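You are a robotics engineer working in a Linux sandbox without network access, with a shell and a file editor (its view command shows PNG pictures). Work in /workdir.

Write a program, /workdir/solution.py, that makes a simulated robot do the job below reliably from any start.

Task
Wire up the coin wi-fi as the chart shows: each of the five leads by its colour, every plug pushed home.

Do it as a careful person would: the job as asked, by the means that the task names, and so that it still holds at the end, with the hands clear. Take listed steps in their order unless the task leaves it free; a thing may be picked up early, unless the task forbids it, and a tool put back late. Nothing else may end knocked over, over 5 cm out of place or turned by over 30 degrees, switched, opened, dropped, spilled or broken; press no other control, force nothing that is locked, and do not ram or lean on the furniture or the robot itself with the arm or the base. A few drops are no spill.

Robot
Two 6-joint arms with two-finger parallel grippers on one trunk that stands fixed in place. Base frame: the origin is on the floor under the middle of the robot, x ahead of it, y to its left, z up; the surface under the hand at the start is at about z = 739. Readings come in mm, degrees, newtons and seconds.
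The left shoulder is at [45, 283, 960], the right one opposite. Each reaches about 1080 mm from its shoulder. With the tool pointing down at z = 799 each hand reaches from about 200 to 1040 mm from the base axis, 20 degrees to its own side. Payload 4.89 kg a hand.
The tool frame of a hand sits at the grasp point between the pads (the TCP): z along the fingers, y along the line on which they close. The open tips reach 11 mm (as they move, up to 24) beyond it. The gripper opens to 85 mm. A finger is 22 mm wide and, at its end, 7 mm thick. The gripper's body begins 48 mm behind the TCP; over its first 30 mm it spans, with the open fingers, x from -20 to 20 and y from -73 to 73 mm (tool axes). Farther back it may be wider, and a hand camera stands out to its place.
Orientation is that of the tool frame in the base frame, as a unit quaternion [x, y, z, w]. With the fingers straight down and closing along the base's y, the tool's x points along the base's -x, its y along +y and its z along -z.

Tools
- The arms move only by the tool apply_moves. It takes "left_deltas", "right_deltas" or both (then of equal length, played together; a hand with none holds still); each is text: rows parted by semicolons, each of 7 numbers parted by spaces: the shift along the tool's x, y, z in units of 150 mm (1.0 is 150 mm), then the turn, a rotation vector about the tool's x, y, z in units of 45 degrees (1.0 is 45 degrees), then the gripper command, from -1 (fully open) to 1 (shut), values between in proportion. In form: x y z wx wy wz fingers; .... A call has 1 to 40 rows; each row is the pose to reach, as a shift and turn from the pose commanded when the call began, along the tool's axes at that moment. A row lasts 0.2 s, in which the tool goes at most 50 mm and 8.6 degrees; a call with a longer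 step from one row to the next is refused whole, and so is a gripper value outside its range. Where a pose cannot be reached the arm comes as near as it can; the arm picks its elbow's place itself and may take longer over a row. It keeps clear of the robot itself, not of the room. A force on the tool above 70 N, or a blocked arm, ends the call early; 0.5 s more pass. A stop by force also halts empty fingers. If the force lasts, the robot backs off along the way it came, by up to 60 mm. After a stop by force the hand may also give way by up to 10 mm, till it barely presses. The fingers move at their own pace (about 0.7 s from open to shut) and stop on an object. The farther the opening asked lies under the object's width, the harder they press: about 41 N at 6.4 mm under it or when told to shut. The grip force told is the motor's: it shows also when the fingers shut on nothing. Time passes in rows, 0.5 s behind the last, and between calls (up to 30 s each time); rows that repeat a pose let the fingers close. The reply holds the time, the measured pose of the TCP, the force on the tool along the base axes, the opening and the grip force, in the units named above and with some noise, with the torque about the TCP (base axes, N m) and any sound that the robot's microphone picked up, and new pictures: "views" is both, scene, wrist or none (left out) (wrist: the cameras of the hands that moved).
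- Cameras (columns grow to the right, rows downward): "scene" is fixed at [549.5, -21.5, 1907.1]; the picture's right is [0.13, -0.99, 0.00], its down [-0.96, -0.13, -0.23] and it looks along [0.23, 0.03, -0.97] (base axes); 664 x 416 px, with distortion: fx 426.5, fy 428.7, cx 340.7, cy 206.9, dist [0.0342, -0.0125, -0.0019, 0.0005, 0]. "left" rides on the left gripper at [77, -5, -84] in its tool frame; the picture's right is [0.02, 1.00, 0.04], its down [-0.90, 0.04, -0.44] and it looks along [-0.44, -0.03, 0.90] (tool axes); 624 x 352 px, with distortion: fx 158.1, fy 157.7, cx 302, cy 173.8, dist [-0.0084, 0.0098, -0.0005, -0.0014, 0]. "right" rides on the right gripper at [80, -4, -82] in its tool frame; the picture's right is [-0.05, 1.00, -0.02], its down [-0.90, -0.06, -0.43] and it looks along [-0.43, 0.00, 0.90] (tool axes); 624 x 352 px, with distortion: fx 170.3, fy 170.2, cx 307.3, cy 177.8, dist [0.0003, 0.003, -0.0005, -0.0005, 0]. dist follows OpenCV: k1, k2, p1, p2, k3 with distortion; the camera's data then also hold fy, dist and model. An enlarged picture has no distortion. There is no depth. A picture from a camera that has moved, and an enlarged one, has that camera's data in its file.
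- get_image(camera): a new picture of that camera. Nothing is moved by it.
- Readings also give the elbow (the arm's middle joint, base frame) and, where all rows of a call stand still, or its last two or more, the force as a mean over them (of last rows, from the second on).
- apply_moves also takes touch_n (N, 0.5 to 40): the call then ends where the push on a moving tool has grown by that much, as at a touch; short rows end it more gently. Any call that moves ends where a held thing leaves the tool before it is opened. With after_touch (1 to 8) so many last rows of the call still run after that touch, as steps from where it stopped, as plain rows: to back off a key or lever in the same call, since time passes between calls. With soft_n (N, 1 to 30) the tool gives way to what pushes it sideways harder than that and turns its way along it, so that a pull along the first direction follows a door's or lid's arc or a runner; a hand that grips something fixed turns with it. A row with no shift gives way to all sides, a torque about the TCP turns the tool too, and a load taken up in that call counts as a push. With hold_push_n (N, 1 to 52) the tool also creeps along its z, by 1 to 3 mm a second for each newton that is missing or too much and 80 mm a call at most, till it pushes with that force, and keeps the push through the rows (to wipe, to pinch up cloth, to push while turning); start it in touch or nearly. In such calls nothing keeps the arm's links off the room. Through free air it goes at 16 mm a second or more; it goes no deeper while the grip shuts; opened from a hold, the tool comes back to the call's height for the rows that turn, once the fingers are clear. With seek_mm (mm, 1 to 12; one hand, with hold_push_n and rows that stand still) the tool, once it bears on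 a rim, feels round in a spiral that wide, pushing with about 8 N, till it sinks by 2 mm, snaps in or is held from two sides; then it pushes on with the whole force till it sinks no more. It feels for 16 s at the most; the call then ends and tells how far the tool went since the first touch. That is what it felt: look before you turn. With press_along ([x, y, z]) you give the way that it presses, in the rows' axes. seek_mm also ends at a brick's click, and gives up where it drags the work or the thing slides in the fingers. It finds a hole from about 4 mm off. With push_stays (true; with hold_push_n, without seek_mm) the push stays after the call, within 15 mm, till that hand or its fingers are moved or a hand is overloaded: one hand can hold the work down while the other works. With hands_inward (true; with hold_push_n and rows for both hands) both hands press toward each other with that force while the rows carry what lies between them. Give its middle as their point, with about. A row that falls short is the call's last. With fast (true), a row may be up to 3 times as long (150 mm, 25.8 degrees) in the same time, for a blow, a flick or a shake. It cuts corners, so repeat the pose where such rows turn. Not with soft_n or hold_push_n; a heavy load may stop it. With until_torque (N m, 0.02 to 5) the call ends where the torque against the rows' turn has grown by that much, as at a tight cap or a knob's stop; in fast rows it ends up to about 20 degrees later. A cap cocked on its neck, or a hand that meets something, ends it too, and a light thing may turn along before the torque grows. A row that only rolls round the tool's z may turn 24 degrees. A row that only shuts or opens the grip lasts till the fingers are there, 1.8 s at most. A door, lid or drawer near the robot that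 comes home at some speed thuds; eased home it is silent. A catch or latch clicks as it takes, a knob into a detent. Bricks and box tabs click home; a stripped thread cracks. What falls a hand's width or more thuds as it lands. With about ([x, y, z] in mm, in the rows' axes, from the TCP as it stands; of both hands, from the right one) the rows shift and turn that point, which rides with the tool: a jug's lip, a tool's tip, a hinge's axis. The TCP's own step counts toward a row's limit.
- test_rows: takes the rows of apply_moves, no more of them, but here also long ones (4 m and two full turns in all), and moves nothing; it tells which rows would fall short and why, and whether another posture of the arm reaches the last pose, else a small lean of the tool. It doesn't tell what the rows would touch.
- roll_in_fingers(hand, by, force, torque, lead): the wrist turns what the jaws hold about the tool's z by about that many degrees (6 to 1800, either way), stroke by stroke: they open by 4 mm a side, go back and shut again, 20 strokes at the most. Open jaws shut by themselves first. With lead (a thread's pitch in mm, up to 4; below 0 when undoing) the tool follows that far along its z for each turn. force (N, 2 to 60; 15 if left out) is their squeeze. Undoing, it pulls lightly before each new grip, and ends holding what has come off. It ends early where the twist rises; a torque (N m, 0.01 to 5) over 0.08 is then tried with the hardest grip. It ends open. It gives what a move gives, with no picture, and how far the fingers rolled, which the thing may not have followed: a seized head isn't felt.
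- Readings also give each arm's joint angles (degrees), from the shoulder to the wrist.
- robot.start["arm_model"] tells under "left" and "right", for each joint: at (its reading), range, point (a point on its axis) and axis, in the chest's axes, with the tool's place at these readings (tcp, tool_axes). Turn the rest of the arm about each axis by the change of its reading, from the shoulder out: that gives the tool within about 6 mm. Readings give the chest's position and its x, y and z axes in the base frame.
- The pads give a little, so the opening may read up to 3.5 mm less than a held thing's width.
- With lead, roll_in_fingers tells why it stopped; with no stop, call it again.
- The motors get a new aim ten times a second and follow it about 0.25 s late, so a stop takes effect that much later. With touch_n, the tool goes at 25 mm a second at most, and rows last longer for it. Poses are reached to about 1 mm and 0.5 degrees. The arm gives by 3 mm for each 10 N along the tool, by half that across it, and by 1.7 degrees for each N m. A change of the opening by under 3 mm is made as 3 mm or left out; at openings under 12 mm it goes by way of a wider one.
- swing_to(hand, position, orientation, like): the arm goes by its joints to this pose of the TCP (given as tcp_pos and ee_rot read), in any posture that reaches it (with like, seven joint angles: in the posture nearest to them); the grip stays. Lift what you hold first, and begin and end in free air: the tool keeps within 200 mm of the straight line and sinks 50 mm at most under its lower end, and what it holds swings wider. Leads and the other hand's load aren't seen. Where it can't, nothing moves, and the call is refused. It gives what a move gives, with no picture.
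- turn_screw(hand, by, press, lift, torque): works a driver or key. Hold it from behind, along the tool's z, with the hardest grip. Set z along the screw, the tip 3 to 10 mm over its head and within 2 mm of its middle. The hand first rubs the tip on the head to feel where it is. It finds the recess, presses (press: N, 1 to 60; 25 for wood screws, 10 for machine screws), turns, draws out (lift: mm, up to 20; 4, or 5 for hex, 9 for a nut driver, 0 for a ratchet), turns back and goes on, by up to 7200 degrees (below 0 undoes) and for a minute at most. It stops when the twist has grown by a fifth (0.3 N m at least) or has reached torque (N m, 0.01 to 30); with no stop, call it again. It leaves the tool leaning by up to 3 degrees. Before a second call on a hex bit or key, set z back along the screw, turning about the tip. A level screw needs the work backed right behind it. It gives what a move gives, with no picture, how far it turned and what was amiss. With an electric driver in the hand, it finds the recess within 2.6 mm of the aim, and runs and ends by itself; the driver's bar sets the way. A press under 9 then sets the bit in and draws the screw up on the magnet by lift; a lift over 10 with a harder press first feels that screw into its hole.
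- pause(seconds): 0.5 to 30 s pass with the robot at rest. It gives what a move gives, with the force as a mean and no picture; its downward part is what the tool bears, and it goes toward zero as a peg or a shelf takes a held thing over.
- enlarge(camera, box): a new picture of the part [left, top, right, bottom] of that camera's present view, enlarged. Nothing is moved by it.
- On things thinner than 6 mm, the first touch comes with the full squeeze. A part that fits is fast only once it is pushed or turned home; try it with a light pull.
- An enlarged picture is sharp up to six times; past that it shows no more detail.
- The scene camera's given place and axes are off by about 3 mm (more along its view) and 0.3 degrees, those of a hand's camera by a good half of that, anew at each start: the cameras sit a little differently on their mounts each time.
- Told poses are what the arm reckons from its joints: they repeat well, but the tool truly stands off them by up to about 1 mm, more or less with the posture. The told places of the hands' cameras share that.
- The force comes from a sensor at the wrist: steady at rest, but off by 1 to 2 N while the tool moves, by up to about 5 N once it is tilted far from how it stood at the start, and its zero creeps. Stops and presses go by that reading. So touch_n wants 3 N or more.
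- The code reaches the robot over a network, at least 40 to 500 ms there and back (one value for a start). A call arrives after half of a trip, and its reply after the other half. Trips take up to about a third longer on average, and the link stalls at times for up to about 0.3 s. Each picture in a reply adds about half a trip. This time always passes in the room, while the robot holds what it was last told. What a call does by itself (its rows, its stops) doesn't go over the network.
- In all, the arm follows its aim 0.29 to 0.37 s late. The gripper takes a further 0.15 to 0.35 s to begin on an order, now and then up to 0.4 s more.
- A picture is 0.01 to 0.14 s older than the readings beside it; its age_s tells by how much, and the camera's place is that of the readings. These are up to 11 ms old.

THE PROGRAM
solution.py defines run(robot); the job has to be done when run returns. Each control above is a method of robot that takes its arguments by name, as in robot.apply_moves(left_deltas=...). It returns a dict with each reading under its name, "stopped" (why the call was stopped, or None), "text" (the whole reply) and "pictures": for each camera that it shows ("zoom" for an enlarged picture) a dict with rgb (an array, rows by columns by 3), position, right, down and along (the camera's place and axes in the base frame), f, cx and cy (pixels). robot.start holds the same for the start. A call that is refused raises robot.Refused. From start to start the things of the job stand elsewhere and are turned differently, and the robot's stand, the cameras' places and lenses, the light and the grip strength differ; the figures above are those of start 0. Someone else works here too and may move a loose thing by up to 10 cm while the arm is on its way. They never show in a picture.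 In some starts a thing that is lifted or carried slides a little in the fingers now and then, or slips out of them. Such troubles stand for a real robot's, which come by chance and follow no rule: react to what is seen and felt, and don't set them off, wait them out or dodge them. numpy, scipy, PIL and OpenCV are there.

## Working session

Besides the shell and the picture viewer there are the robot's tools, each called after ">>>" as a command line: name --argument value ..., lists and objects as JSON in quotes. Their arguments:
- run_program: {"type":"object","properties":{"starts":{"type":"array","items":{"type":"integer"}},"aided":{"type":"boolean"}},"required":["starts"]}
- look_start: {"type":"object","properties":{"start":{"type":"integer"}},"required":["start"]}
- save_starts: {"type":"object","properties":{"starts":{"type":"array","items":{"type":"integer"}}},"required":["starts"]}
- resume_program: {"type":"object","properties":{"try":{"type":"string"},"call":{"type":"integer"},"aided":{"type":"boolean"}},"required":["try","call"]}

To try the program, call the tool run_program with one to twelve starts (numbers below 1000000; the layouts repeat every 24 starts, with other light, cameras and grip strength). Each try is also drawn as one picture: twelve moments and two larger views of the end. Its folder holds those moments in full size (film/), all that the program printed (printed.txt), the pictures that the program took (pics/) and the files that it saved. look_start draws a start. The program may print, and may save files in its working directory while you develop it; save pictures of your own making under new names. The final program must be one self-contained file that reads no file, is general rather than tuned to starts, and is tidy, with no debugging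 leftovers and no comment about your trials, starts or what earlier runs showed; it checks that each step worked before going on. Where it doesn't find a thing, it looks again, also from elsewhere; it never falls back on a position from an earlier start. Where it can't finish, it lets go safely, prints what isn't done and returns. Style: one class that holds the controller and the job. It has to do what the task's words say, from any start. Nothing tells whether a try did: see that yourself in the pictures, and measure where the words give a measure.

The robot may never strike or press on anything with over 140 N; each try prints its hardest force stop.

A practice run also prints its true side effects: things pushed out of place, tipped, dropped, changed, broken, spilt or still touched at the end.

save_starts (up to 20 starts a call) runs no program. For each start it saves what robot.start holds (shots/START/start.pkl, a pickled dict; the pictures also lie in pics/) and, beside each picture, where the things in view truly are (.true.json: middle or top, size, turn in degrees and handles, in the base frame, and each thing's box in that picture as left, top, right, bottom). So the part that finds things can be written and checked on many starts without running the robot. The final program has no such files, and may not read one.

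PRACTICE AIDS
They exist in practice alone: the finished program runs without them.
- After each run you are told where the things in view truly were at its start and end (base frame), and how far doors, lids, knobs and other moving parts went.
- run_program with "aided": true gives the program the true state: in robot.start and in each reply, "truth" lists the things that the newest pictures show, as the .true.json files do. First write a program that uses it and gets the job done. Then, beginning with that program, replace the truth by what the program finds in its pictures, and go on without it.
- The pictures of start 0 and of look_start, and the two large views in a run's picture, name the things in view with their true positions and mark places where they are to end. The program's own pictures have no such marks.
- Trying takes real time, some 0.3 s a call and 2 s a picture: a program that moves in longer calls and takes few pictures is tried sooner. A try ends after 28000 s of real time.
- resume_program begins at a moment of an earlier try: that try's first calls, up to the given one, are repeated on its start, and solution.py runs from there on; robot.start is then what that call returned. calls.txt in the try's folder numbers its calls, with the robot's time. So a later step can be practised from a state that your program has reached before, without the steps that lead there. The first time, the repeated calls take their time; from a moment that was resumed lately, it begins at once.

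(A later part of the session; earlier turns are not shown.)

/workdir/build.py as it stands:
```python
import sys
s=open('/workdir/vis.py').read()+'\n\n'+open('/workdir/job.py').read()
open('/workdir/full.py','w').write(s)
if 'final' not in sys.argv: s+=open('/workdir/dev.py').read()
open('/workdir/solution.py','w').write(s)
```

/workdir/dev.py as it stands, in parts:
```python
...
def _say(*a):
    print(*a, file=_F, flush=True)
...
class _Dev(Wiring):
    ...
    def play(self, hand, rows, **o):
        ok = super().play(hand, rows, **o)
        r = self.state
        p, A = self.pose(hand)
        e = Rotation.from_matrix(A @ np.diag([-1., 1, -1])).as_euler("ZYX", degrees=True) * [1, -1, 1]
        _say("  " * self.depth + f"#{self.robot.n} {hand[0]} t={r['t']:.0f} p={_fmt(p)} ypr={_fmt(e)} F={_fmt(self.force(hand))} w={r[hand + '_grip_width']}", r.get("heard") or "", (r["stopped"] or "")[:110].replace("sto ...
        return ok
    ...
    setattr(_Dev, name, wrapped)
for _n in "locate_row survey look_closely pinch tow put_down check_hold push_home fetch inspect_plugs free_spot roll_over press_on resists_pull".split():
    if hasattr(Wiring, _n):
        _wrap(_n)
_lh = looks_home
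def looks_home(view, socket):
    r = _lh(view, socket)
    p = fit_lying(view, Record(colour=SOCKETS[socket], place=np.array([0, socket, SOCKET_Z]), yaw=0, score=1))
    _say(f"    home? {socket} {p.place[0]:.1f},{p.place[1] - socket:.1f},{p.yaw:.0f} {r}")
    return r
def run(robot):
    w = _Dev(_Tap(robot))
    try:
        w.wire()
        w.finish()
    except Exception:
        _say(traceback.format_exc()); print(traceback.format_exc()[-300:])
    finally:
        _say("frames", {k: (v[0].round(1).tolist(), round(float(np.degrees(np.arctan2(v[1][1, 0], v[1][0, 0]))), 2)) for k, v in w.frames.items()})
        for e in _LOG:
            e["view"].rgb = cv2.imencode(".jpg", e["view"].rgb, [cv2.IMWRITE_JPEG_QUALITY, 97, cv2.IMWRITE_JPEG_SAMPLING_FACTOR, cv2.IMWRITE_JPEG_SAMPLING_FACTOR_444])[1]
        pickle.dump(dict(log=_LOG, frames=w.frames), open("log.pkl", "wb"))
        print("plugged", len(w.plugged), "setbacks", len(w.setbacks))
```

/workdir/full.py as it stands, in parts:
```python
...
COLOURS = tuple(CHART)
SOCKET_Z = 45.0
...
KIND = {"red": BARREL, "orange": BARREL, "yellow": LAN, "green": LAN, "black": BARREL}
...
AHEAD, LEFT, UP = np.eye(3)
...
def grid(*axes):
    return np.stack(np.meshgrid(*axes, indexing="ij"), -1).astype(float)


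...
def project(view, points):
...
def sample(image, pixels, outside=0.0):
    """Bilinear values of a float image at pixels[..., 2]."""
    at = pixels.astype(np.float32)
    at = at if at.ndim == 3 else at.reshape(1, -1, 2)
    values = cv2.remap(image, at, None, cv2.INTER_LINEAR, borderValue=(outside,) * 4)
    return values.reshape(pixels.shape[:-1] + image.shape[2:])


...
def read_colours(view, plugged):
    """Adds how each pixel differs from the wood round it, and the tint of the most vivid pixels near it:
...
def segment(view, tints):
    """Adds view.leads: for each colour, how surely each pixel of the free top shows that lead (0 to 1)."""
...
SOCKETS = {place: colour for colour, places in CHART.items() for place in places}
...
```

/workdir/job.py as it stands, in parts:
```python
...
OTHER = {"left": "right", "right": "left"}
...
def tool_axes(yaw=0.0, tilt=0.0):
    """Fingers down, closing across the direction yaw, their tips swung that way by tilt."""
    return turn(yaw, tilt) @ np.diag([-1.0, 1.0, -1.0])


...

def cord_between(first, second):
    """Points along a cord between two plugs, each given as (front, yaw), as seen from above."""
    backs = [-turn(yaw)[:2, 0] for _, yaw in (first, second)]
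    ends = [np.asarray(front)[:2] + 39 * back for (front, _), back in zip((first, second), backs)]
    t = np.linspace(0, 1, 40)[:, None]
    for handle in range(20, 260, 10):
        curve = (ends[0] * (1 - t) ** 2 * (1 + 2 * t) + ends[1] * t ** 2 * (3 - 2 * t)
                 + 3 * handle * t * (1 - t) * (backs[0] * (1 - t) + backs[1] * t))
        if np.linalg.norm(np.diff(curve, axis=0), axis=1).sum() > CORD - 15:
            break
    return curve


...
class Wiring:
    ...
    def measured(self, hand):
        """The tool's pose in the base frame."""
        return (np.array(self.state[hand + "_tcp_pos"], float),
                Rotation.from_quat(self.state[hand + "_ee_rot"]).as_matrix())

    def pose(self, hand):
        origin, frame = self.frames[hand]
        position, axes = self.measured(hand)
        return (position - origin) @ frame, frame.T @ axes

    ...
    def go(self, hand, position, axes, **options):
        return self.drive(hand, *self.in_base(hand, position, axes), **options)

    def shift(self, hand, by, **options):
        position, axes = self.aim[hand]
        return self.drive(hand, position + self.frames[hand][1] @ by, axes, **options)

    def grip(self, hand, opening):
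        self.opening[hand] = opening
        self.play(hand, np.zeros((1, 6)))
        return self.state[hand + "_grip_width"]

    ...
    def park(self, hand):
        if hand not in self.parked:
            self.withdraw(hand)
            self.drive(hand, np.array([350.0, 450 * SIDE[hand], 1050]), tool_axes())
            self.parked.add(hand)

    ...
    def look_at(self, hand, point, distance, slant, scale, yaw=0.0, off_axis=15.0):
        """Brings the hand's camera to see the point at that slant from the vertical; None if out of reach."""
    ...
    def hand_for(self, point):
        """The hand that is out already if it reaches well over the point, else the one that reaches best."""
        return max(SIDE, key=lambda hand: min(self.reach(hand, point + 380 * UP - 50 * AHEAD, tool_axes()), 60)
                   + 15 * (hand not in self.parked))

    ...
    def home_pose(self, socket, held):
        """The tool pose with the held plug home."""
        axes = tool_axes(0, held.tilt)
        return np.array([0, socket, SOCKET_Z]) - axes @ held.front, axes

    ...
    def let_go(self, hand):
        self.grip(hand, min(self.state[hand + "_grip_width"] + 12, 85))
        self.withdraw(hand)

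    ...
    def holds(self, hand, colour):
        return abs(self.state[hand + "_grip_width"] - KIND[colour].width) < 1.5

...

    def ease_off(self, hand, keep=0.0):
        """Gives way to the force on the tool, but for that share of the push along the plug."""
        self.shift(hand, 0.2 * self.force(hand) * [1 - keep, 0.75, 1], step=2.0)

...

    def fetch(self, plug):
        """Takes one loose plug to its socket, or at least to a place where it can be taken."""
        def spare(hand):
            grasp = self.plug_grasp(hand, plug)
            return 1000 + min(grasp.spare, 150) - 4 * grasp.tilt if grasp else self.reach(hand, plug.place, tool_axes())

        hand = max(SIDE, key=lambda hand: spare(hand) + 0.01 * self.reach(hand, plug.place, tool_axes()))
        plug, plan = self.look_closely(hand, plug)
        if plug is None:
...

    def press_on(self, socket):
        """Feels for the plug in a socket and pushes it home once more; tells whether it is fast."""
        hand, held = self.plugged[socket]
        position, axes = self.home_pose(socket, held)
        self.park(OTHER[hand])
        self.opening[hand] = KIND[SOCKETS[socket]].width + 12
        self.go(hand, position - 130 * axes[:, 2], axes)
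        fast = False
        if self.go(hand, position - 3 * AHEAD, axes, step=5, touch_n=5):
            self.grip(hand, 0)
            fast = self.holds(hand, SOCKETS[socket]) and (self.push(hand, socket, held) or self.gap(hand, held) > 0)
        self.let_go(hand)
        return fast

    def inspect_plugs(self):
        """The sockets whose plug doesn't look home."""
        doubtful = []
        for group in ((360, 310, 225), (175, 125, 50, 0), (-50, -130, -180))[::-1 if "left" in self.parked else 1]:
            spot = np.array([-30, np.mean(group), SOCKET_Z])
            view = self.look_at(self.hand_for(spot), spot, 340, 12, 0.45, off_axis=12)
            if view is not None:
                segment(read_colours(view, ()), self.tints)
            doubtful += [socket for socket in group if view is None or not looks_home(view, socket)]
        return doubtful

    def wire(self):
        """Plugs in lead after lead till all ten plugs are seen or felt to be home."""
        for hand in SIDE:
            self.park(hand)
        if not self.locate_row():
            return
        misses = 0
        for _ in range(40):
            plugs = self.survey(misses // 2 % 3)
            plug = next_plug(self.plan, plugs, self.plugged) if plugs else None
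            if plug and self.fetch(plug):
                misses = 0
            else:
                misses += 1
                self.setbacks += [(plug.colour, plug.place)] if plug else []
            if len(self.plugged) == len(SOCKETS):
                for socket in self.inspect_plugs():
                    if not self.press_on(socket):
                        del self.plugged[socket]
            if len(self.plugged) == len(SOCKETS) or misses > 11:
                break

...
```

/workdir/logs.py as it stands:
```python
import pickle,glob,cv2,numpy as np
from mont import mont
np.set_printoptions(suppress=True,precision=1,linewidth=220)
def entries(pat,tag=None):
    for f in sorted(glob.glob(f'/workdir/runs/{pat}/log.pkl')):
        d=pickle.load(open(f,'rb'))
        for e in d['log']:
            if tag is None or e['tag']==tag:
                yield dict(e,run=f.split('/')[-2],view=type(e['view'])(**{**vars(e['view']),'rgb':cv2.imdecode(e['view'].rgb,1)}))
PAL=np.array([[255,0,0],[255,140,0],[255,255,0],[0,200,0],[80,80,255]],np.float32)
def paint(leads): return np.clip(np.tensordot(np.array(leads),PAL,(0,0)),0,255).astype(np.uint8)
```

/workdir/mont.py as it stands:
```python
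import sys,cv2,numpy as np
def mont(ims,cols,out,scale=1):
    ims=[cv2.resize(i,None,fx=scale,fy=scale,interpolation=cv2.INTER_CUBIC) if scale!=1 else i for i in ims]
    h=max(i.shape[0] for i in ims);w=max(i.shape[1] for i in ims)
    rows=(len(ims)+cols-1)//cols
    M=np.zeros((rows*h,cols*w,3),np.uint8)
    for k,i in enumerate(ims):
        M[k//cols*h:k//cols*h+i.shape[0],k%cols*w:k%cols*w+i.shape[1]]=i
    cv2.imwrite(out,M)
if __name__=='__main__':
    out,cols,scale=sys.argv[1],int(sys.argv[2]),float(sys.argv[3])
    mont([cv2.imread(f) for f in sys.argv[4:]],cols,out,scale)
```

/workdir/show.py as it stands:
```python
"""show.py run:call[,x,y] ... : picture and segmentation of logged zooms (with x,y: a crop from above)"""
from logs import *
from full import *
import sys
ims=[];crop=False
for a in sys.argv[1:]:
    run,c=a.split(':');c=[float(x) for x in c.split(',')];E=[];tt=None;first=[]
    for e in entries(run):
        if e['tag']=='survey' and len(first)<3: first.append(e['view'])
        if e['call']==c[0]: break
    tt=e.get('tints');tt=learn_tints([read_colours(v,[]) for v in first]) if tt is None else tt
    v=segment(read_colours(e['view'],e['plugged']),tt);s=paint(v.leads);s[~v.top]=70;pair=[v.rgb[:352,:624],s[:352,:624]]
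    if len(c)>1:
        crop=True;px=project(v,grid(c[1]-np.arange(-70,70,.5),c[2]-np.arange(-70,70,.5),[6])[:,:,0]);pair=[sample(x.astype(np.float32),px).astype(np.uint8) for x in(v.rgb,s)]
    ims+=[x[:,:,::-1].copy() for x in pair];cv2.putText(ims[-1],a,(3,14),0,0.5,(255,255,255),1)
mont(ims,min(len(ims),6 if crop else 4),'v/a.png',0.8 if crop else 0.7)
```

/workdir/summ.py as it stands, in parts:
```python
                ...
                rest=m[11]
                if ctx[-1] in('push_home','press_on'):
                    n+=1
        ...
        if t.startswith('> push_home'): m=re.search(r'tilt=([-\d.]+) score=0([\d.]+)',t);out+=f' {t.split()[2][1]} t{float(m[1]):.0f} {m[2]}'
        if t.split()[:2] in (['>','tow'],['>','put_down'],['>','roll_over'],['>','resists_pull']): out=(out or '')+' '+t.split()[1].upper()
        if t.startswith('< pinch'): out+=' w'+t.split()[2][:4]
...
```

```bash
cd /workdir && for s in 25 30 32 34; do python summ.py runs/011_start$s | head -24 | cut -c1-190; done
```

```text
== runs/011_start25
#27 y310 (-33,283,-8) .00 w14.8 l t18 .82 @-11.4 -0 seek[-4.7,1.1,1.4 it sank] 7 16 14 15*(0.5,1.4,2.0) 19 8
#59 y50 (-57,185,-15) .97 w15.2 l t21 .80 @-12.9 -0 seek[-4.9,-0.4,1.5 it sank] 7 10 11*(-0.7,0.0,1.8) 12 6
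#91 r225 (-111,385,30) .87 w12.0 l t17 .68 @-8.4 -0 seek[-3.5,2.9,3.2 SEEK] 13 21 26 28 22 25*(5.5,2.8,2.5) 26 11
#126 r360 (-74,474,68) .89 w12.0 l t17 .71 @-7.5 -1 seek[-3.5,1.0,3.9 SEEK] 13 22 24 22 24*(3.6,1.2,3.1) 27 9
#160 b175 (-106,62,-38) .83 w12.0 l t17 .51 @-8.9 -0 seek[-5.0,2.6,0.2 it sank] 5 14 18 22 19*(1.0,1.9,0.5) 22 10
#194 o125 (-105,6,22) .90 w12.0 l t17 .71 @-8.6 -1 seek[-6.0,2.4,0.3 it sank] 5 11 15 20 15*(0.6,1.7,0.0) 19 8
#228 b0 (-78,15,-30) .75 w12.0 l t20 .43 @-8.7 -0 seek[-3.7,0.5,1.1 it sank] 6 13 13 15*(0.9,0.4,1.3) 17 8
#261 o-130 (-84,-63,-60) .98 w12.0 r t18 .71 @-8.8 -0 seek[-4.5,2.8,3.3 SEEK] 17 23 27 25*(0.3,2.6,2.5) 26 9
#293 g-50 (-130,-222,-30) .91 TOW w3.20
#314 g-180 (-188,-268,-22) .92 w14.8 r t18 .75 @-11.8 -0 seek[-5.7,0.4,-0.2 it sank] 10 10 10*(-1.2,0.4,0.2) 14 3
#346 g-50 (-133,-58,68) .94 w14.8 r t21 .73 @-11.2 -1 seek[-5.2,0.6,0.6 it sank] 10 10 11*(-1.1,0.7,0.9) 13 7
  home -1.2 -3.7?-130 -3.7,0.4,-1 False -1.7 -1.0 -1.8 -2.5 -1.5 -1.1 -1.4 -1.5
#378 PRESS_ON [-130] @-14.9 6 13 19 24 30 31 29 36 46 52 18 -0 -0 FAIL
#402 o-130 (-30,130,30) .33 NOTSEEN FAIL
#412 o-130 (-120,-53,-90) .35 NOTSEEN FAIL
   > survey [1]
#420 o-130 (-4,-132,-8) .55 TOW w0.80 FAIL
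   > survey [1]
#435 o-130 (-2,-134,-8) .52 TOW w3.20 TOUCH@tow
#453 o-130 (-126,50,90) .34 NOTSEEN FAIL
#463 o-130 (-33,130,30) .34 NOTSEEN FAIL
   > survey [1]
#471 o-130 (-4,-131,-15) .48 w3.20 FAIL
== runs/011_start30
#26 g-50 (-30,-178,-15) .90 w15.2 r t21 .71 @-10.2 -1 seek[-4.5,0.4,0.9 it sank] 10 16 14 19*(-0.1,0.4,1.3) 22 5
#59 o-130 (-27,-150,-22) .96 w12.1 r t18 .62 @-6.9 -1 seek[-2.9,0.0,2.5 SEEK] 14 14*(0.5,0.1,2.5) 16 4
#90 b175 (-32,165,0) .70 w12.1 l t16 .49 @-7.6 -0 seek[-2.7,0.5,1.3 it sank] 6 10 10*(1.4,0.5,1.3) 12 6
#121 y310 (-71,334,22) .98 w15.2 l t17 .75 @-11.1 1 seek[-6.1,0.2,0.6 it sank] 7 16 19 26 17*(0.6,0.1,1.5) 20 7
#155 b0 (-84,74,-15) .66 w12.1 r t20 .48 @-8.4 -0 seek[-3.9,1.0,2.7 SEEK] 14 21 27 21*(2.0,0.7,2.8) 24 11
#187 y50 (-61,214,0) .00 w14.8 r t22 .62 @-11.8 -1 seek[-2.9,-0.1,0.9 it sank] 6 8*(-0.5,0.0,0.8) 13 2
#218 r360 (-115,332,8) .91 w12.1 l t18 .73 @-8.3 -0 seek[-1.5,0.2,0.3 it sank]*(-1.5,0.2,0.3) 3 3
#246 g-180 (-175,-244,-68) .88 w14.8 r t14 .67 @-11.2 0 seek[-5.1,-0.3,1.0 it sank] 9 11 16 16*(0.0,-0.6,1.5) 19 9
#278 o125 (-28,6,8) .97 TOW w3.10
#299 o125 (-157,15,38) .85 w12.1 r t18 .56 @-8.6 -1 seek[-4.5,-1.5,2.5 SEEK] 16 20 16*(0.6,-1.4,2.3) 19 9
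#331 r225 (-82,183,-38) .95 TOW w2.30
#351 r225 (-192,181,-60) .94 w11.7 l t16 .73 @-7.5 1 seek[-2.9,1.5,-0.4 SEEK] 14 20 16*(1.0,1.1,0.0) 17 7
  home -1.9 -1.6 -0.3 -1.1 -4.7?125 -4.7,0.2,-0 False -2.5 -1.1 0.1 -4.5?-130 -4.5,0.3,-2 False -0.4
#383 PRESS_ON [125] @-14.4 17 23 29 33 36 39 42 42 44 52 20 -0 -1 FAIL
#400 PRESS_ON [-130] @-14.2 16 24 30 32 33 36 37 37 48 15 -0 -1 FAIL
#423 o125 (-5,129,8) .72 TOW w0.40 FAIL
#441 o125 (-5,128,8) .72 TOW w0.40 FAIL
   > survey [1]
#457 o-130 (-4,-138,-8) .63 TOW w0.40 FAIL
   > survey [1]
#472 o-130 (-4,-140,-8) .61 TOW w0.40 FAIL
   > survey [2]
#491 o125 (-9,-116,-22) .49 TOW w2.30 TOUCH@tow
== runs/011_start32
#27 o-130 (-51,-44,15) .89 w12.0 r t16 .65 @-6.5 6 10 15 20 23 20*(1.8,0.1,-0.1) 22 10
#60 b175 (-114,98,-15) .85 w12.0 r t16 .54 @-6.2 0 seek[-1.0,1.2,2.8 SEEK] 15 14 17*(3.0,1.0,2.5) 21 8
#92 o125 (-32,19,22) .99 w12.0 r t16 .61 @-5.0 5 8 9 10*(1.5,-0.1,0.1) 12 6
#123 y310 (-84,298,-52) .84 w14.8 l t18 .71 @-11.0 0 seek[-4.9,1.1,0.8 it sank] 11 12 10*(-0.2,1.1,1.1) 14 3
#154 r225 (-36,418,22) .94 w12.0 l t17 .72 @-7.4 2 seek[-2.9,2.1,1.7 SEEK] 13 19 19*(0.4,2.3,2.2) 21 6
#186 r360 (-107,473,52) .94 w11.7 l t18 .66 @-7.3 -1 seek[-3.6,1.9,-0.4 SEEK] 16 19 18*(1.5,1.1,-0.1) 20 8
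#218 g-180 (-133,-199,8) .91 w15.1 r t16 .70 @-9.9 3 3 6 12 16 22 25 29*(1.0,0.5,0.9) 29 10
#252 g-50 (-138,-61,60) .93 w14.8 r t20 .61 @-10.2 -1 seek[-3.0,-0.9,1.7 it sank] 9 12 12*(1.3,-0.7,2.0) 12 6
#284 b0 (-83,-13,-45) .90 TOW w3.10
#305 b0 (-163,-1,-38) .83 w12.0 r t20 .62 @-5.8 5 9 13 18 13*(1.7,0.2,0.4) 15 6
#337 y50 (-113,161,-38) .74 w14.8 r t21 .69 @-11.2 -0 seek[-5.3,0.6,1.1 it sank] 6 15 12 14*(0.2,0.3,1.3) 16 9
  home 1.2 -1.6 0.7 0.1 0.3 -1.2 -0.2 -0.1?360 -0.1,0.2,-0 False -1.1?310 -1.1,0.2,1 False 0.1?225 0.1,-0.1,-0 False
#369 PRESS_ON [360] @-14.6 6 17 23 32 33 34 37 39 41 44 53 17 -0 -1 FAIL
#387 PRESS_ON [310] @-14.5 17 24 34 41 49 14 -0 -0
#399 PRESS_ON [225] @-14.4 15 23 30 33 35 39 40 40 49 12 -0 -1 FAIL
#422 r225 (-5,210,0) .60 TOW w0.00 FAIL
#439 r225 (-5,210,0) .60 TOW w0.00 FAIL
   > survey [1]
#455 r360 (-5,369,0) .38 TOW w1.60 TOUCH@tow
#473 r360 (-5,356,0) .54 TOW w2.30 TOUCH@tow
#492 r360 (-5,354,0) .54 TOW w2.30 TOUCH@tow
#511 r360 (-5,354,0) .61 TOW w2.30 TOUCH@tow
#530 r360 (-5,354,0) .60 TOW w2.30 TOUCH@tow
== runs/011_start34
#27 r225 (-69,306,60) .92 w12.1 l t16 .69 @-7.2 -1 seek[-3.4,1.1,-2.3 it sank] 7 14 21 26 21*(2.5,0.9,-1.7) 23 9
#60 y50 (-121,105,-8) .96 w15.1 r t30 .58 @-7.9 4 6 8 12 18 25 20*(3.2,0.7,-1.0) 22 8
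#93 r360 (-115,321,38) .91 w12.1 l t16 .65 @-6.6 5 8 13 14 14*(1.1,0.5,0.8) 16 6
#124 g-180 (-152,-139,22) .90 TOW w2.70
#144 g-180 (-190,-200,-8) .90 w14.8 r t18 .73 @-7.5 3 3 7 10 11 12*(2.5,0.2,-0.8) 15 7
#177 b175 (-63,155,15) .84 w11.6 l t15 .53 @-6.4 -0 seek[-2.7,0.1,3.2 SEEK] 19 26 28 29 29 28 35 42 51 19 RESISTS_PULL TOUCH@resists_pull
#215 o125 (-69,-31,-15) .99 w12.1 l t15 .73 @-6.2 4 7 11 11 14*(1.7,0.1,0.0) 18 5
#247 o-130 (-74,-104,-52) .89 w11.6 r t18 .75 @-5.7 5 9 14 19 15*(2.0,-0.3,-0.1) 16 7
#278 y310 (-28,193,15) .88 TOW w3.20
#298 y310 (-100,172,22) .97 w14.8 l t16 .78 @-9.6 6 5 9 15 20 17*(0.2,-0.1,-0.1) 18 9
#331 b0 (-48,59,-15) .67 TOW w3.20
#351 b0 (-167,23,-52) .66 w12.1 r t20 .51 @-3.5 6 10 14 20 14*(4.0,-0.5,-0.5) 26 -2
#383 g-50 (-74,-17,38) .93 TOW w2.70
#404 g-50 (-158,-14,45) .89 w15.1 r t21 .73 @-7.0 4 5 10 10 13*(1.5,0.3,-0.2) 15 5
  home 3.2 -0.3 2.5 -4.0?175 -4.0,-0.4,0 False -0.3 -0.3 0.5 1.5 0.5 1.4
#436 PRESS_ON [175] @-14.4 14 20 16*(-10.0,-0.3,0.2) 17 5 0 -0
```

```bash
cd /workdir && grep -h "zoom.*inspect" runs/011_start30/log.txt runs/011_start32/log.txt | head -3;  grep -h "zoom.*inspect" runs/011_start32/log.txt | head -3; awk '/> push_home/{n++} n==1||n==7' runs/011_start32/log.txt | awk '/> push_home/{p=1} p{print} /< push_home/{p=0}' | cut -c1-130;  awk '/> push_home/{n++} n==3' runs/011_start25/log.txt | awk '/> push_home/{p=1} p{print} /< push_home/{p=0}' | cut -c1-130
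```

```text
  #377 zoom left inspect_plugs
  #380 zoom right inspect_plugs
  #382 zoom right inspect_plugs
  #364 zoom right inspect_plugs
  #366 zoom right inspect_plugs
  #368 zoom right inspect_plugs
  > push_home [right, {colour=orange place=[-48.8, -44.4, 6.0] yaw=14.37 score=0.93 socket=-130}, {front=[-16.3, -0.9, 25.4] tilt=
    #39 r t=79 p=[-47.6, -129.2, 87.2] ypr=[0.1, 16.8, 0.1] F=[-0.6, -0.1, 0.1] w=12.0   
    #40 r t=81 p=[-37.2, -128.6, 64.6] ypr=[0.1, 16.8, 0.1] F=[-0.0, -0.4, 0.2] w=12.0   
    #41 r t=82 p=[-37.2, -129.3, 64.6] ypr=[0.1, 16.8, 0.1] F=[0.0, -0.2, 0.5] w=12.0   
    #42 r t=85 p=[-29.2, -129.2, 63.9] ypr=[0.1, 16.7, -0.0] F=[-0.5, -0.2, 0.5] w=12.0  row 11 (right hand): TOUCH 
    #43 r t=86 p=[-28.7, -129.2, 64.1] ypr=[0.1, 16.3, 0.1] F=[-6.2, -0.9, 1.1] w=12.0   
    #44 r t=88 p=[-27.9, -129.1, 64.1] ypr=[0.1, 16.1, 0.0] F=[-9.8, -1.4, 1.7] w=12.0   
    #45 r t=89 p=[-26.7, -129.2, 64.3] ypr=[0.2, 15.9, 0.1] F=[-14.7, -0.1, 2.8] w=12.0   
    #46 r t=90 p=[-25.6, -129.2, 64.4] ypr=[0.2, 15.6, -0.0] F=[-20.0, -0.8, 3.5] w=12.0   
    #47 r t=92 p=[-24.8, -129.3, 64.4] ypr=[0.2, 15.4, -0.1] F=[-22.6, -0.8, 1.7] w=12.0   
    #48 r t=93 p=[-20.9, -129.2, 64.5] ypr=[0.2, 15.5, -0.0] F=[-20.0, -0.3, 1.7] w=12.0 snap  
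    #49 r t=94 p=[-20.8, -129.1, 64.6] ypr=[0.2, 15.3, -0.1] F=[-22.1, -0.3, 2.2] w=12.0   
    #50 r t=95 p=[-20.9, -129.3, 64.5] ypr=[0.2, 15.8, 0.1] F=[-9.6, 1.0, -0.4] w=12.0   
  < push_home True
  > push_home [right, {colour=green place=[-133.1, -199.8, 6.0] yaw=7.87 score=0.96 socket=-180}, {front=[-15.8, -0.9, 25.3] tilt=
    #229 r t=503 p=[-49.1, -179.5, 87.0] ypr=[-0.0, 15.8, -0.1] F=[0.1, -0.1, 0.1] w=14.8   
    #230 r t=505 p=[-40.2, -178.6, 64.7] ypr=[-0.0, 15.8, -0.1] F=[0.2, -0.6, 0.2] w=14.8   
    #231 r t=506 p=[-39.2, -179.7, 65.5] ypr=[-0.0, 15.8, -0.1] F=[0.2, -0.7, -0.1] w=14.8   
    #232 r t=509 p=[-31.6, -178.9, 66.1] ypr=[-0.0, 16.0, -0.1] F=[1.0, -0.4, 2.5] w=14.8  row 10 (right hand): TOUCH 
    #233 r t=510 p=[-30.5, -179.3, 66.4] ypr=[-0.0, 15.8, -0.1] F=[-2.9, -0.9, 3.2] w=14.8   
    #234 r t=512 p=[-27.4, -179.5, 66.3] ypr=[-0.0, 15.6, -0.0] F=[-2.8, 0.5, 1.7] w=14.8   
    #235 r t=513 p=[-26.4, -179.5, 66.3] ypr=[0.0, 15.5, -0.1] F=[-5.6, -0.9, 3.0] w=14.8   
    #236 r t=514 p=[-25.5, -179.4, 66.5] ypr=[-0.1, 15.3, -0.1] F=[-11.6, -1.7, 4.0] w=14.8   
    #237 r t=516 p=[-24.3, -179.4, 66.6] ypr=[0.1, 15.1, -0.1] F=[-16.3, -0.0, 3.6] w=14.8   
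    #238 r t=517 p=[-24.2, -179.4, 66.8] ypr=[-0.0, 14.9, -0.1] F=[-21.5, -0.5, 3.1] w=14.8   
    #239 r t=518 p=[-22.2, -179.2, 66.5] ypr=[0.0, 14.6, -0.1] F=[-25.0, -1.0, 3.7] w=14.8   
    #240 r t=520 p=[-20.7, -179.2, 66.4] ypr=[0.0, 14.6, -0.1] F=[-29.1, -1.5, 4.5] w=14.8 snap  
    #241 r t=520 p=[-20.2, -179.2, 66.3] ypr=[0.0, 14.7, -0.1] F=[-29.3, -1.3, 4.4] w=14.8   
    #242 r t=522 p=[-20.2, -179.3, 66.2] ypr=[-0.0, 15.0, -0.1] F=[-10.2, 0.8, -2.1] w=14.8   
  < push_home True
  > push_home [left, {colour=red place=[-107.0, 384.7, 6.0] yaw=27.22 score=0.90 socket=225}, {front=[-16.3, -1.5, 28.8] tilt=17.2
    #103 l t=221 p=[-48.6, 226.4, 90.3] ypr=[-0.2, 17.3, -0.0] F=[0.1, -0.3, 0.0] w=12.0   
    #104 l t=223 p=[-39.3, 226.7, 67.9] ypr=[-0.2, 17.3, -0.1] F=[-0.1, -0.6, 0.3] w=12.0   
    #105 l t=224 p=[-38.1, 226.4, 67.6] ypr=[-0.2, 17.3, -0.1] F=[0.2, -0.5, 0.4] w=12.0   
    #106 l t=226 p=[-32.0, 227.2, 67.5] ypr=[-0.1, 17.3, -0.0] F=[0.7, 1.3, 0.1] w=12.0  row 8 (left hand): TOUCH 
    #107 l t=227 p=[-32.1, 227.2, 67.5] ypr=[-0.1, 17.3, 0.1] F=[0.4, 1.6, 0.4] w=12.0   
    #108 l t=245 p=[-27.1, 229.3, 70.8] ypr=[0.9, 17.0, -4.2] F=[-6.4, 2.7, -0.9] w=12.0   SEEK
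    #109 l t=246 p=[-27.0, 229.3, 71.0] ypr=[0.9, 16.7, -4.1] F=[-12.7, 2.9, 0.0] w=12.0   
    #110 l t=248 p=[-26.7, 229.1, 71.2] ypr=[0.9, 16.2, -4.1] F=[-21.1, 3.2, 1.3] w=12.0   
    #111 l t=249 p=[-26.8, 229.2, 71.6] ypr=[0.8, 15.9, -4.1] F=[-26.1, 3.1, 3.0] w=12.0   
    #112 l t=250 p=[-24.6, 229.0, 70.8] ypr=[0.7, 15.7, -4.2] F=[-27.7, 2.7, 2.2] w=12.0   
    #113 l t=252 p=[-19.2, 229.0, 70.4] ypr=[0.7, 16.0, -4.2] F=[-22.2, 1.8, -1.4] w=11.6   
    #114 l t=253 p=[-18.1, 229.2, 70.1] ypr=[0.7, 16.0, -4.2] F=[-25.2, 0.7, -0.8] w=11.6 snap  
    #115 l t=254 p=[-17.5, 229.2, 69.7] ypr=[0.7, 15.9, -4.2] F=[-26.4, 0.7, -1.4] w=11.6   
    #116 l t=256 p=[-17.7, 229.1, 69.5] ypr=[0.8, 16.4, -4.3] F=[-11.2, 0.5, -5.3] w=11.6   
  < push_home True
```

```bash
cd /workdir && sed -i "s/read_colours(e\['view'\],e\['plugged'\])/read_colours(e['view'],e['plugged'] if e['tag']!='inspect_plugs' else ())/" show.py && timeout 200 python show.py 011_start30:380 011_start30:382 011_start32:368 011_start32:366
```

```text
(no output)
```

View /workdir/v/a.png

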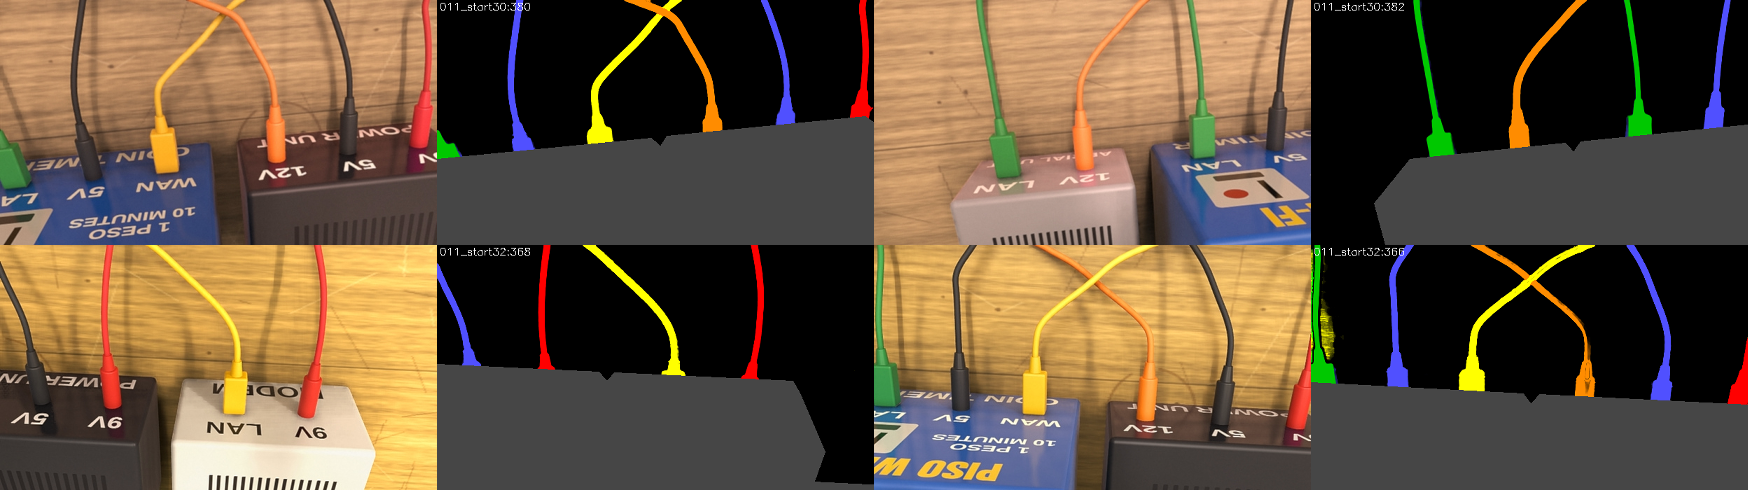

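```bash
cd /workdir && cat > t15.py <<'EOF'
from logs import *
from full import *
import sys,collections
def front_of(view,socket):
    line=grid(np.arange(-20,4,.25),socket+np.arange(-1.5,2),[SOCKET_Z+6])[:,:,0]
    log=np.log(sample(view.rgb.astype(np.float32),project(view,line)).mean(1)+12)
    step=np.linalg.norm(log[6:]-log[:-6],axis=1)
    return line[3+np.argmax(step>min(.35,.9*step.max())),0,0],step.max(),step[:55].max()
n=collections.Counter()
for e in entries(sys.argv[1],'inspect_plugs'):
    n[e['run']]+=1
    if n[e['run']]>3: continue
    g=[g for g in((360, 310, 225), (175, 125, 50, 0), (-50, -130, -180)) if abs(np.mean(g)-e['point'][1])<1][0]
    print(e['run'],e['name'][0],*[f"{SOCKETS[s][0]}{s}: %.1f (%.2f %.2f)"%front_of(e['view'],s) for s in g])
EOF
timeout 300 python t15.py '011_*'
```

```text
011_start25 r g-50: -2.5 (1.67 0.06) o-130: -2.5 (0.73 0.09) g-180: -2.8 (0.45 0.09)
011_start25 l b175: -1.0 (2.24 0.09) o125: -1.5 (2.01 0.11) y50: -2.5 (1.04 0.11) b0: -2.2 (1.79 0.16)
011_start25 l r360: -1.2 (1.43 0.09) y310: -1.8 (0.74 0.08) r225: -1.8 (2.02 0.14)
011_start30 l r360: -2.0 (0.80 0.05) y310: -1.2 (0.56 0.06) r225: -0.5 (1.70 0.07)
011_start30 r b175: -1.2 (1.02 0.05) o125: -1.0 (1.25 0.08) y50: -2.5 (1.42 0.05) b0: -1.8 (0.60 0.07)
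011_start30 r g-50: -2.0 (1.51 0.05) o-130: -1.5 (0.59 0.06) g-180: -1.2 (0.66 0.04)
011_start32 r g-50: -0.2 (0.94 0.03) o-130: 0.0 (0.68 0.04) g-180: -0.5 (0.54 0.03)
011_start32 r b175: 0.5 (1.14 0.04) o125: 0.5 (1.20 0.04) y50: -0.8 (1.19 0.06) b0: 0.0 (0.75 0.04)
011_start32 r r360: -0.5 (1.24 0.04) y310: -1.5 (0.80 0.05) r225: -0.2 (1.47 0.04)
011_start34 r g-50: 1.2 (1.29 0.03) o-130: 1.5 (0.69 0.03) g-180: 0.8 (0.85 0.04)
011_start34 l b175: -2.5 (0.49 0.10) o125: 0.5 (1.11 0.08) y50: -0.2 (1.33 0.06) b0: 1.0 (0.50 0.07)
011_start34 l r360: 0.5 (1.19 0.09) y310: 0.2 (0.68 0.09) r225: 0.8 (0.91 0.08)
```

```bash
cd /workdir && python - <<'EOF'
s=open('job.py').read()
def sub(a,b,new):
    global s
    i=s.index(a);j=s.index(b,i+1)
    s=s[:i]+new+s[j:]
sub('def looks_home(','def cord_between(','''def gap_shown(view, socket):
    """How far from its unit a view from above shows the body of the socket's plug to end; 30 if it shows none."""
    sleeves = grid(np.arange(-42, -32), socket + np.arange(-5, 6), [SOCKET_Z])[:, :, 0]
    shown = sample(view.leads[COLOURS.index(SOCKETS[socket])], project(view, sleeves)).mean(0)
    if shown.max() < 0.4:
        return 30.0
    ridge = grid(np.arange(-20, 4, 0.25), shown @ sleeves[0, :, 1] / shown.sum() + np.arange(-1.5, 2), [SOCKET_Z + 6])
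    colour = np.log(sample(view.rgb.astype(np.float32), project(view, ridge[:, :, 0])).mean(1) + 12)
    change = np.linalg.norm(colour[6:] - colour[:-6], axis=1)
    return -ridge[3 + np.argmax(change > min(0.35, 0.9 * change.max())), 0, 0, 0]


''')
sub('    def ease_off(','    def fetch(','''    def ease_off(self, hand):
        """Gives way to the force on the tool."""
        self.shift(hand, self.force(hand) * [0.3, 0.15, 0.15], step=3.0)

    def gap(self, hand, held):
        """How far the held plug should be from home."""
        position, axes = self.pose(hand)
        return -(position + axes @ held.front)[0]

    def push(self, hand, held, rim):
        """Pushes the held plug, harder step by step, till it snaps home, slides in the fingers or shows that it
        is stuck on the socket's rim, at that gap. Tells whether it snapped."""
        for _ in range(14):
            force, gap = self.force(hand), self.gap(hand, held)
            if "snap" in str(self.state["heard"]) or -force[0] > (12 if gap > rim else 48) or gap < -5:
                break
            self.shift(hand, 2.5 * AHEAD + force * [0, 0.12, 0.15], step=1.0)
        snapped = "snap" in str(self.state["heard"])
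        if snapped:
            self.shift(hand, 0.7 * AHEAD)
        self.ease_off(hand)
        return snapped

    def feel_for_socket(self, hand, held, nose):
        axes = tool_axes(0, held.tilt)
        self.play(hand, np.zeros((3, 6)), hold_push_n=9, seek_mm=4, press_along=list(axes[0]),
                  about=list(held.front + nose * axes[0]))
        self.aim[hand] = self.measured(hand)

    def push_anew(self, hand, socket, held):
        """Takes the plug that stands in a socket with a fresh grip and pushes; tells whether it snapped."""
        position, axes = self.home_pose(socket, held)
        self.grip(hand, KIND[SOCKETS[socket]].width + 12)
        if not self.go(hand, position - 5 * AHEAD, axes, step=5, touch_n=5):
            return False
        self.grip(hand, 0)
        fresh = Record(front=held.front + 2 * axes[0], tilt=held.tilt)
        return self.holds(hand, SOCKETS[socket]) and self.push(hand, fresh, np.inf)

    def resists_pull(self, hand, held):
        """Draws the held plug back lightly; tells whether it is fast in its socket."""
        self.ease_off(hand)
        fast = not self.shift(hand, -5 * AHEAD, step=0.3, touch_n=3) and self.gap(hand, held) < 4
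        self.ease_off(hand)
        return fast

    def push_home(self, hand, plug, held):
        """Feels the held plug into its socket and pushes it home; backs off and tells so if that fails."""
        nose = KIND[plug.colour].nose
        home, axes = self.home_pose(plug.socket, held)
        before = home - (nose + 5) * AHEAD
        if (self.go(hand, before + [-10, 0, 22], axes, step=10, touch_n=10)
                and self.go(hand, before, axes, step=5, touch_n=8, rest=1) and self.holds(hand, plug.colour)):
            self.shift(hand, before - self.pose(hand)[0])
            self.shift(hand, home - before, step=1.0, touch_n=3.5)
            rim = max(self.gap(hand, held) - 1.5, nose - 4)
            if self.push(hand, held, rim):
                return True
            if self.gap(hand, held) > rim:
                self.feel_for_socket(hand, held, nose)
                if self.push(hand, held, rim):
                    return True
            if self.gap(hand, held) < rim - 1 and (self.push_anew(hand, plug.socket, held) or self.resists_pull(hand, held)):
                return True
        self.shift(hand, -20 * AHEAD, step=3, touch_n=15)
        return False

''')
sub('    def press_on(','    def wire(','''    def press_on(self, socket):
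        """Pushes a socket's plug home once more; False if the fingers find no plug there."""
        hand, held = self.plugged[socket]
        position, axes = self.home_pose(socket, held)
        self.park(OTHER[hand])
        self.go(hand, position - 130 * axes[:, 2], axes)
        self.push_anew(hand, socket, held)
        there = self.state[hand + "_grip_width"] > 6
        self.let_go(hand)
        return there

    def inspect_plugs(self):
        """The sockets whose plug is missing or stands out farther than its neighbours."""
        doubtful = []
        for group in np.array_split(sorted(SOCKETS), 3)[::1 if "left" in self.parked else -1]:
            spot = np.array([-30, group.mean(), SOCKET_Z])
            view = self.look_at(self.hand_for(spot), spot, 340, 10, 0.5, off_axis=5)
            gaps = np.full(len(group), 30.0)
            if view is not None:
                segment(read_colours(view, ()), self.tints)
                gaps = np.array([gap_shown(view, socket) for socket in group])
            doubtful += group[gaps > min(np.median(gaps) + 1.8, 5)].tolist()
        return doubtful

''')
open('job.py','w').write(s)
d=open('dev.py').read()
i=d.index('_lh = looks_home');j=d.index('def run(robot)')
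d=d[:i]+'''_lh = gap_shown
def gap_shown(view, socket):
    r = _lh(view, socket)
    _say(f"    home? {socket} {r:.1f}, True")
    return r
'''+d[j:]
d=d.replace("press_on resists_pull","press_on resists_pull push_anew")
open('dev.py','w').write(d)
t=open('summ.py').read()
t=t.replace("if ctx[-1] in('push_home','press_on'):","if ctx[-1]=='push_anew': out+=f' {-float(m[7]):.0f}'+'*'*('snap' in rest)+' TOUCH'*('TOUCH' in rest)\n                elif ctx[-1]=='push_home':").replace("['>','resists_pull'])","['>','resists_pull'],['>','push_anew'])")
open('summ.py','w').write(t)
EOF
python build.py && python -c "import full"
```

```text
(no output)
```

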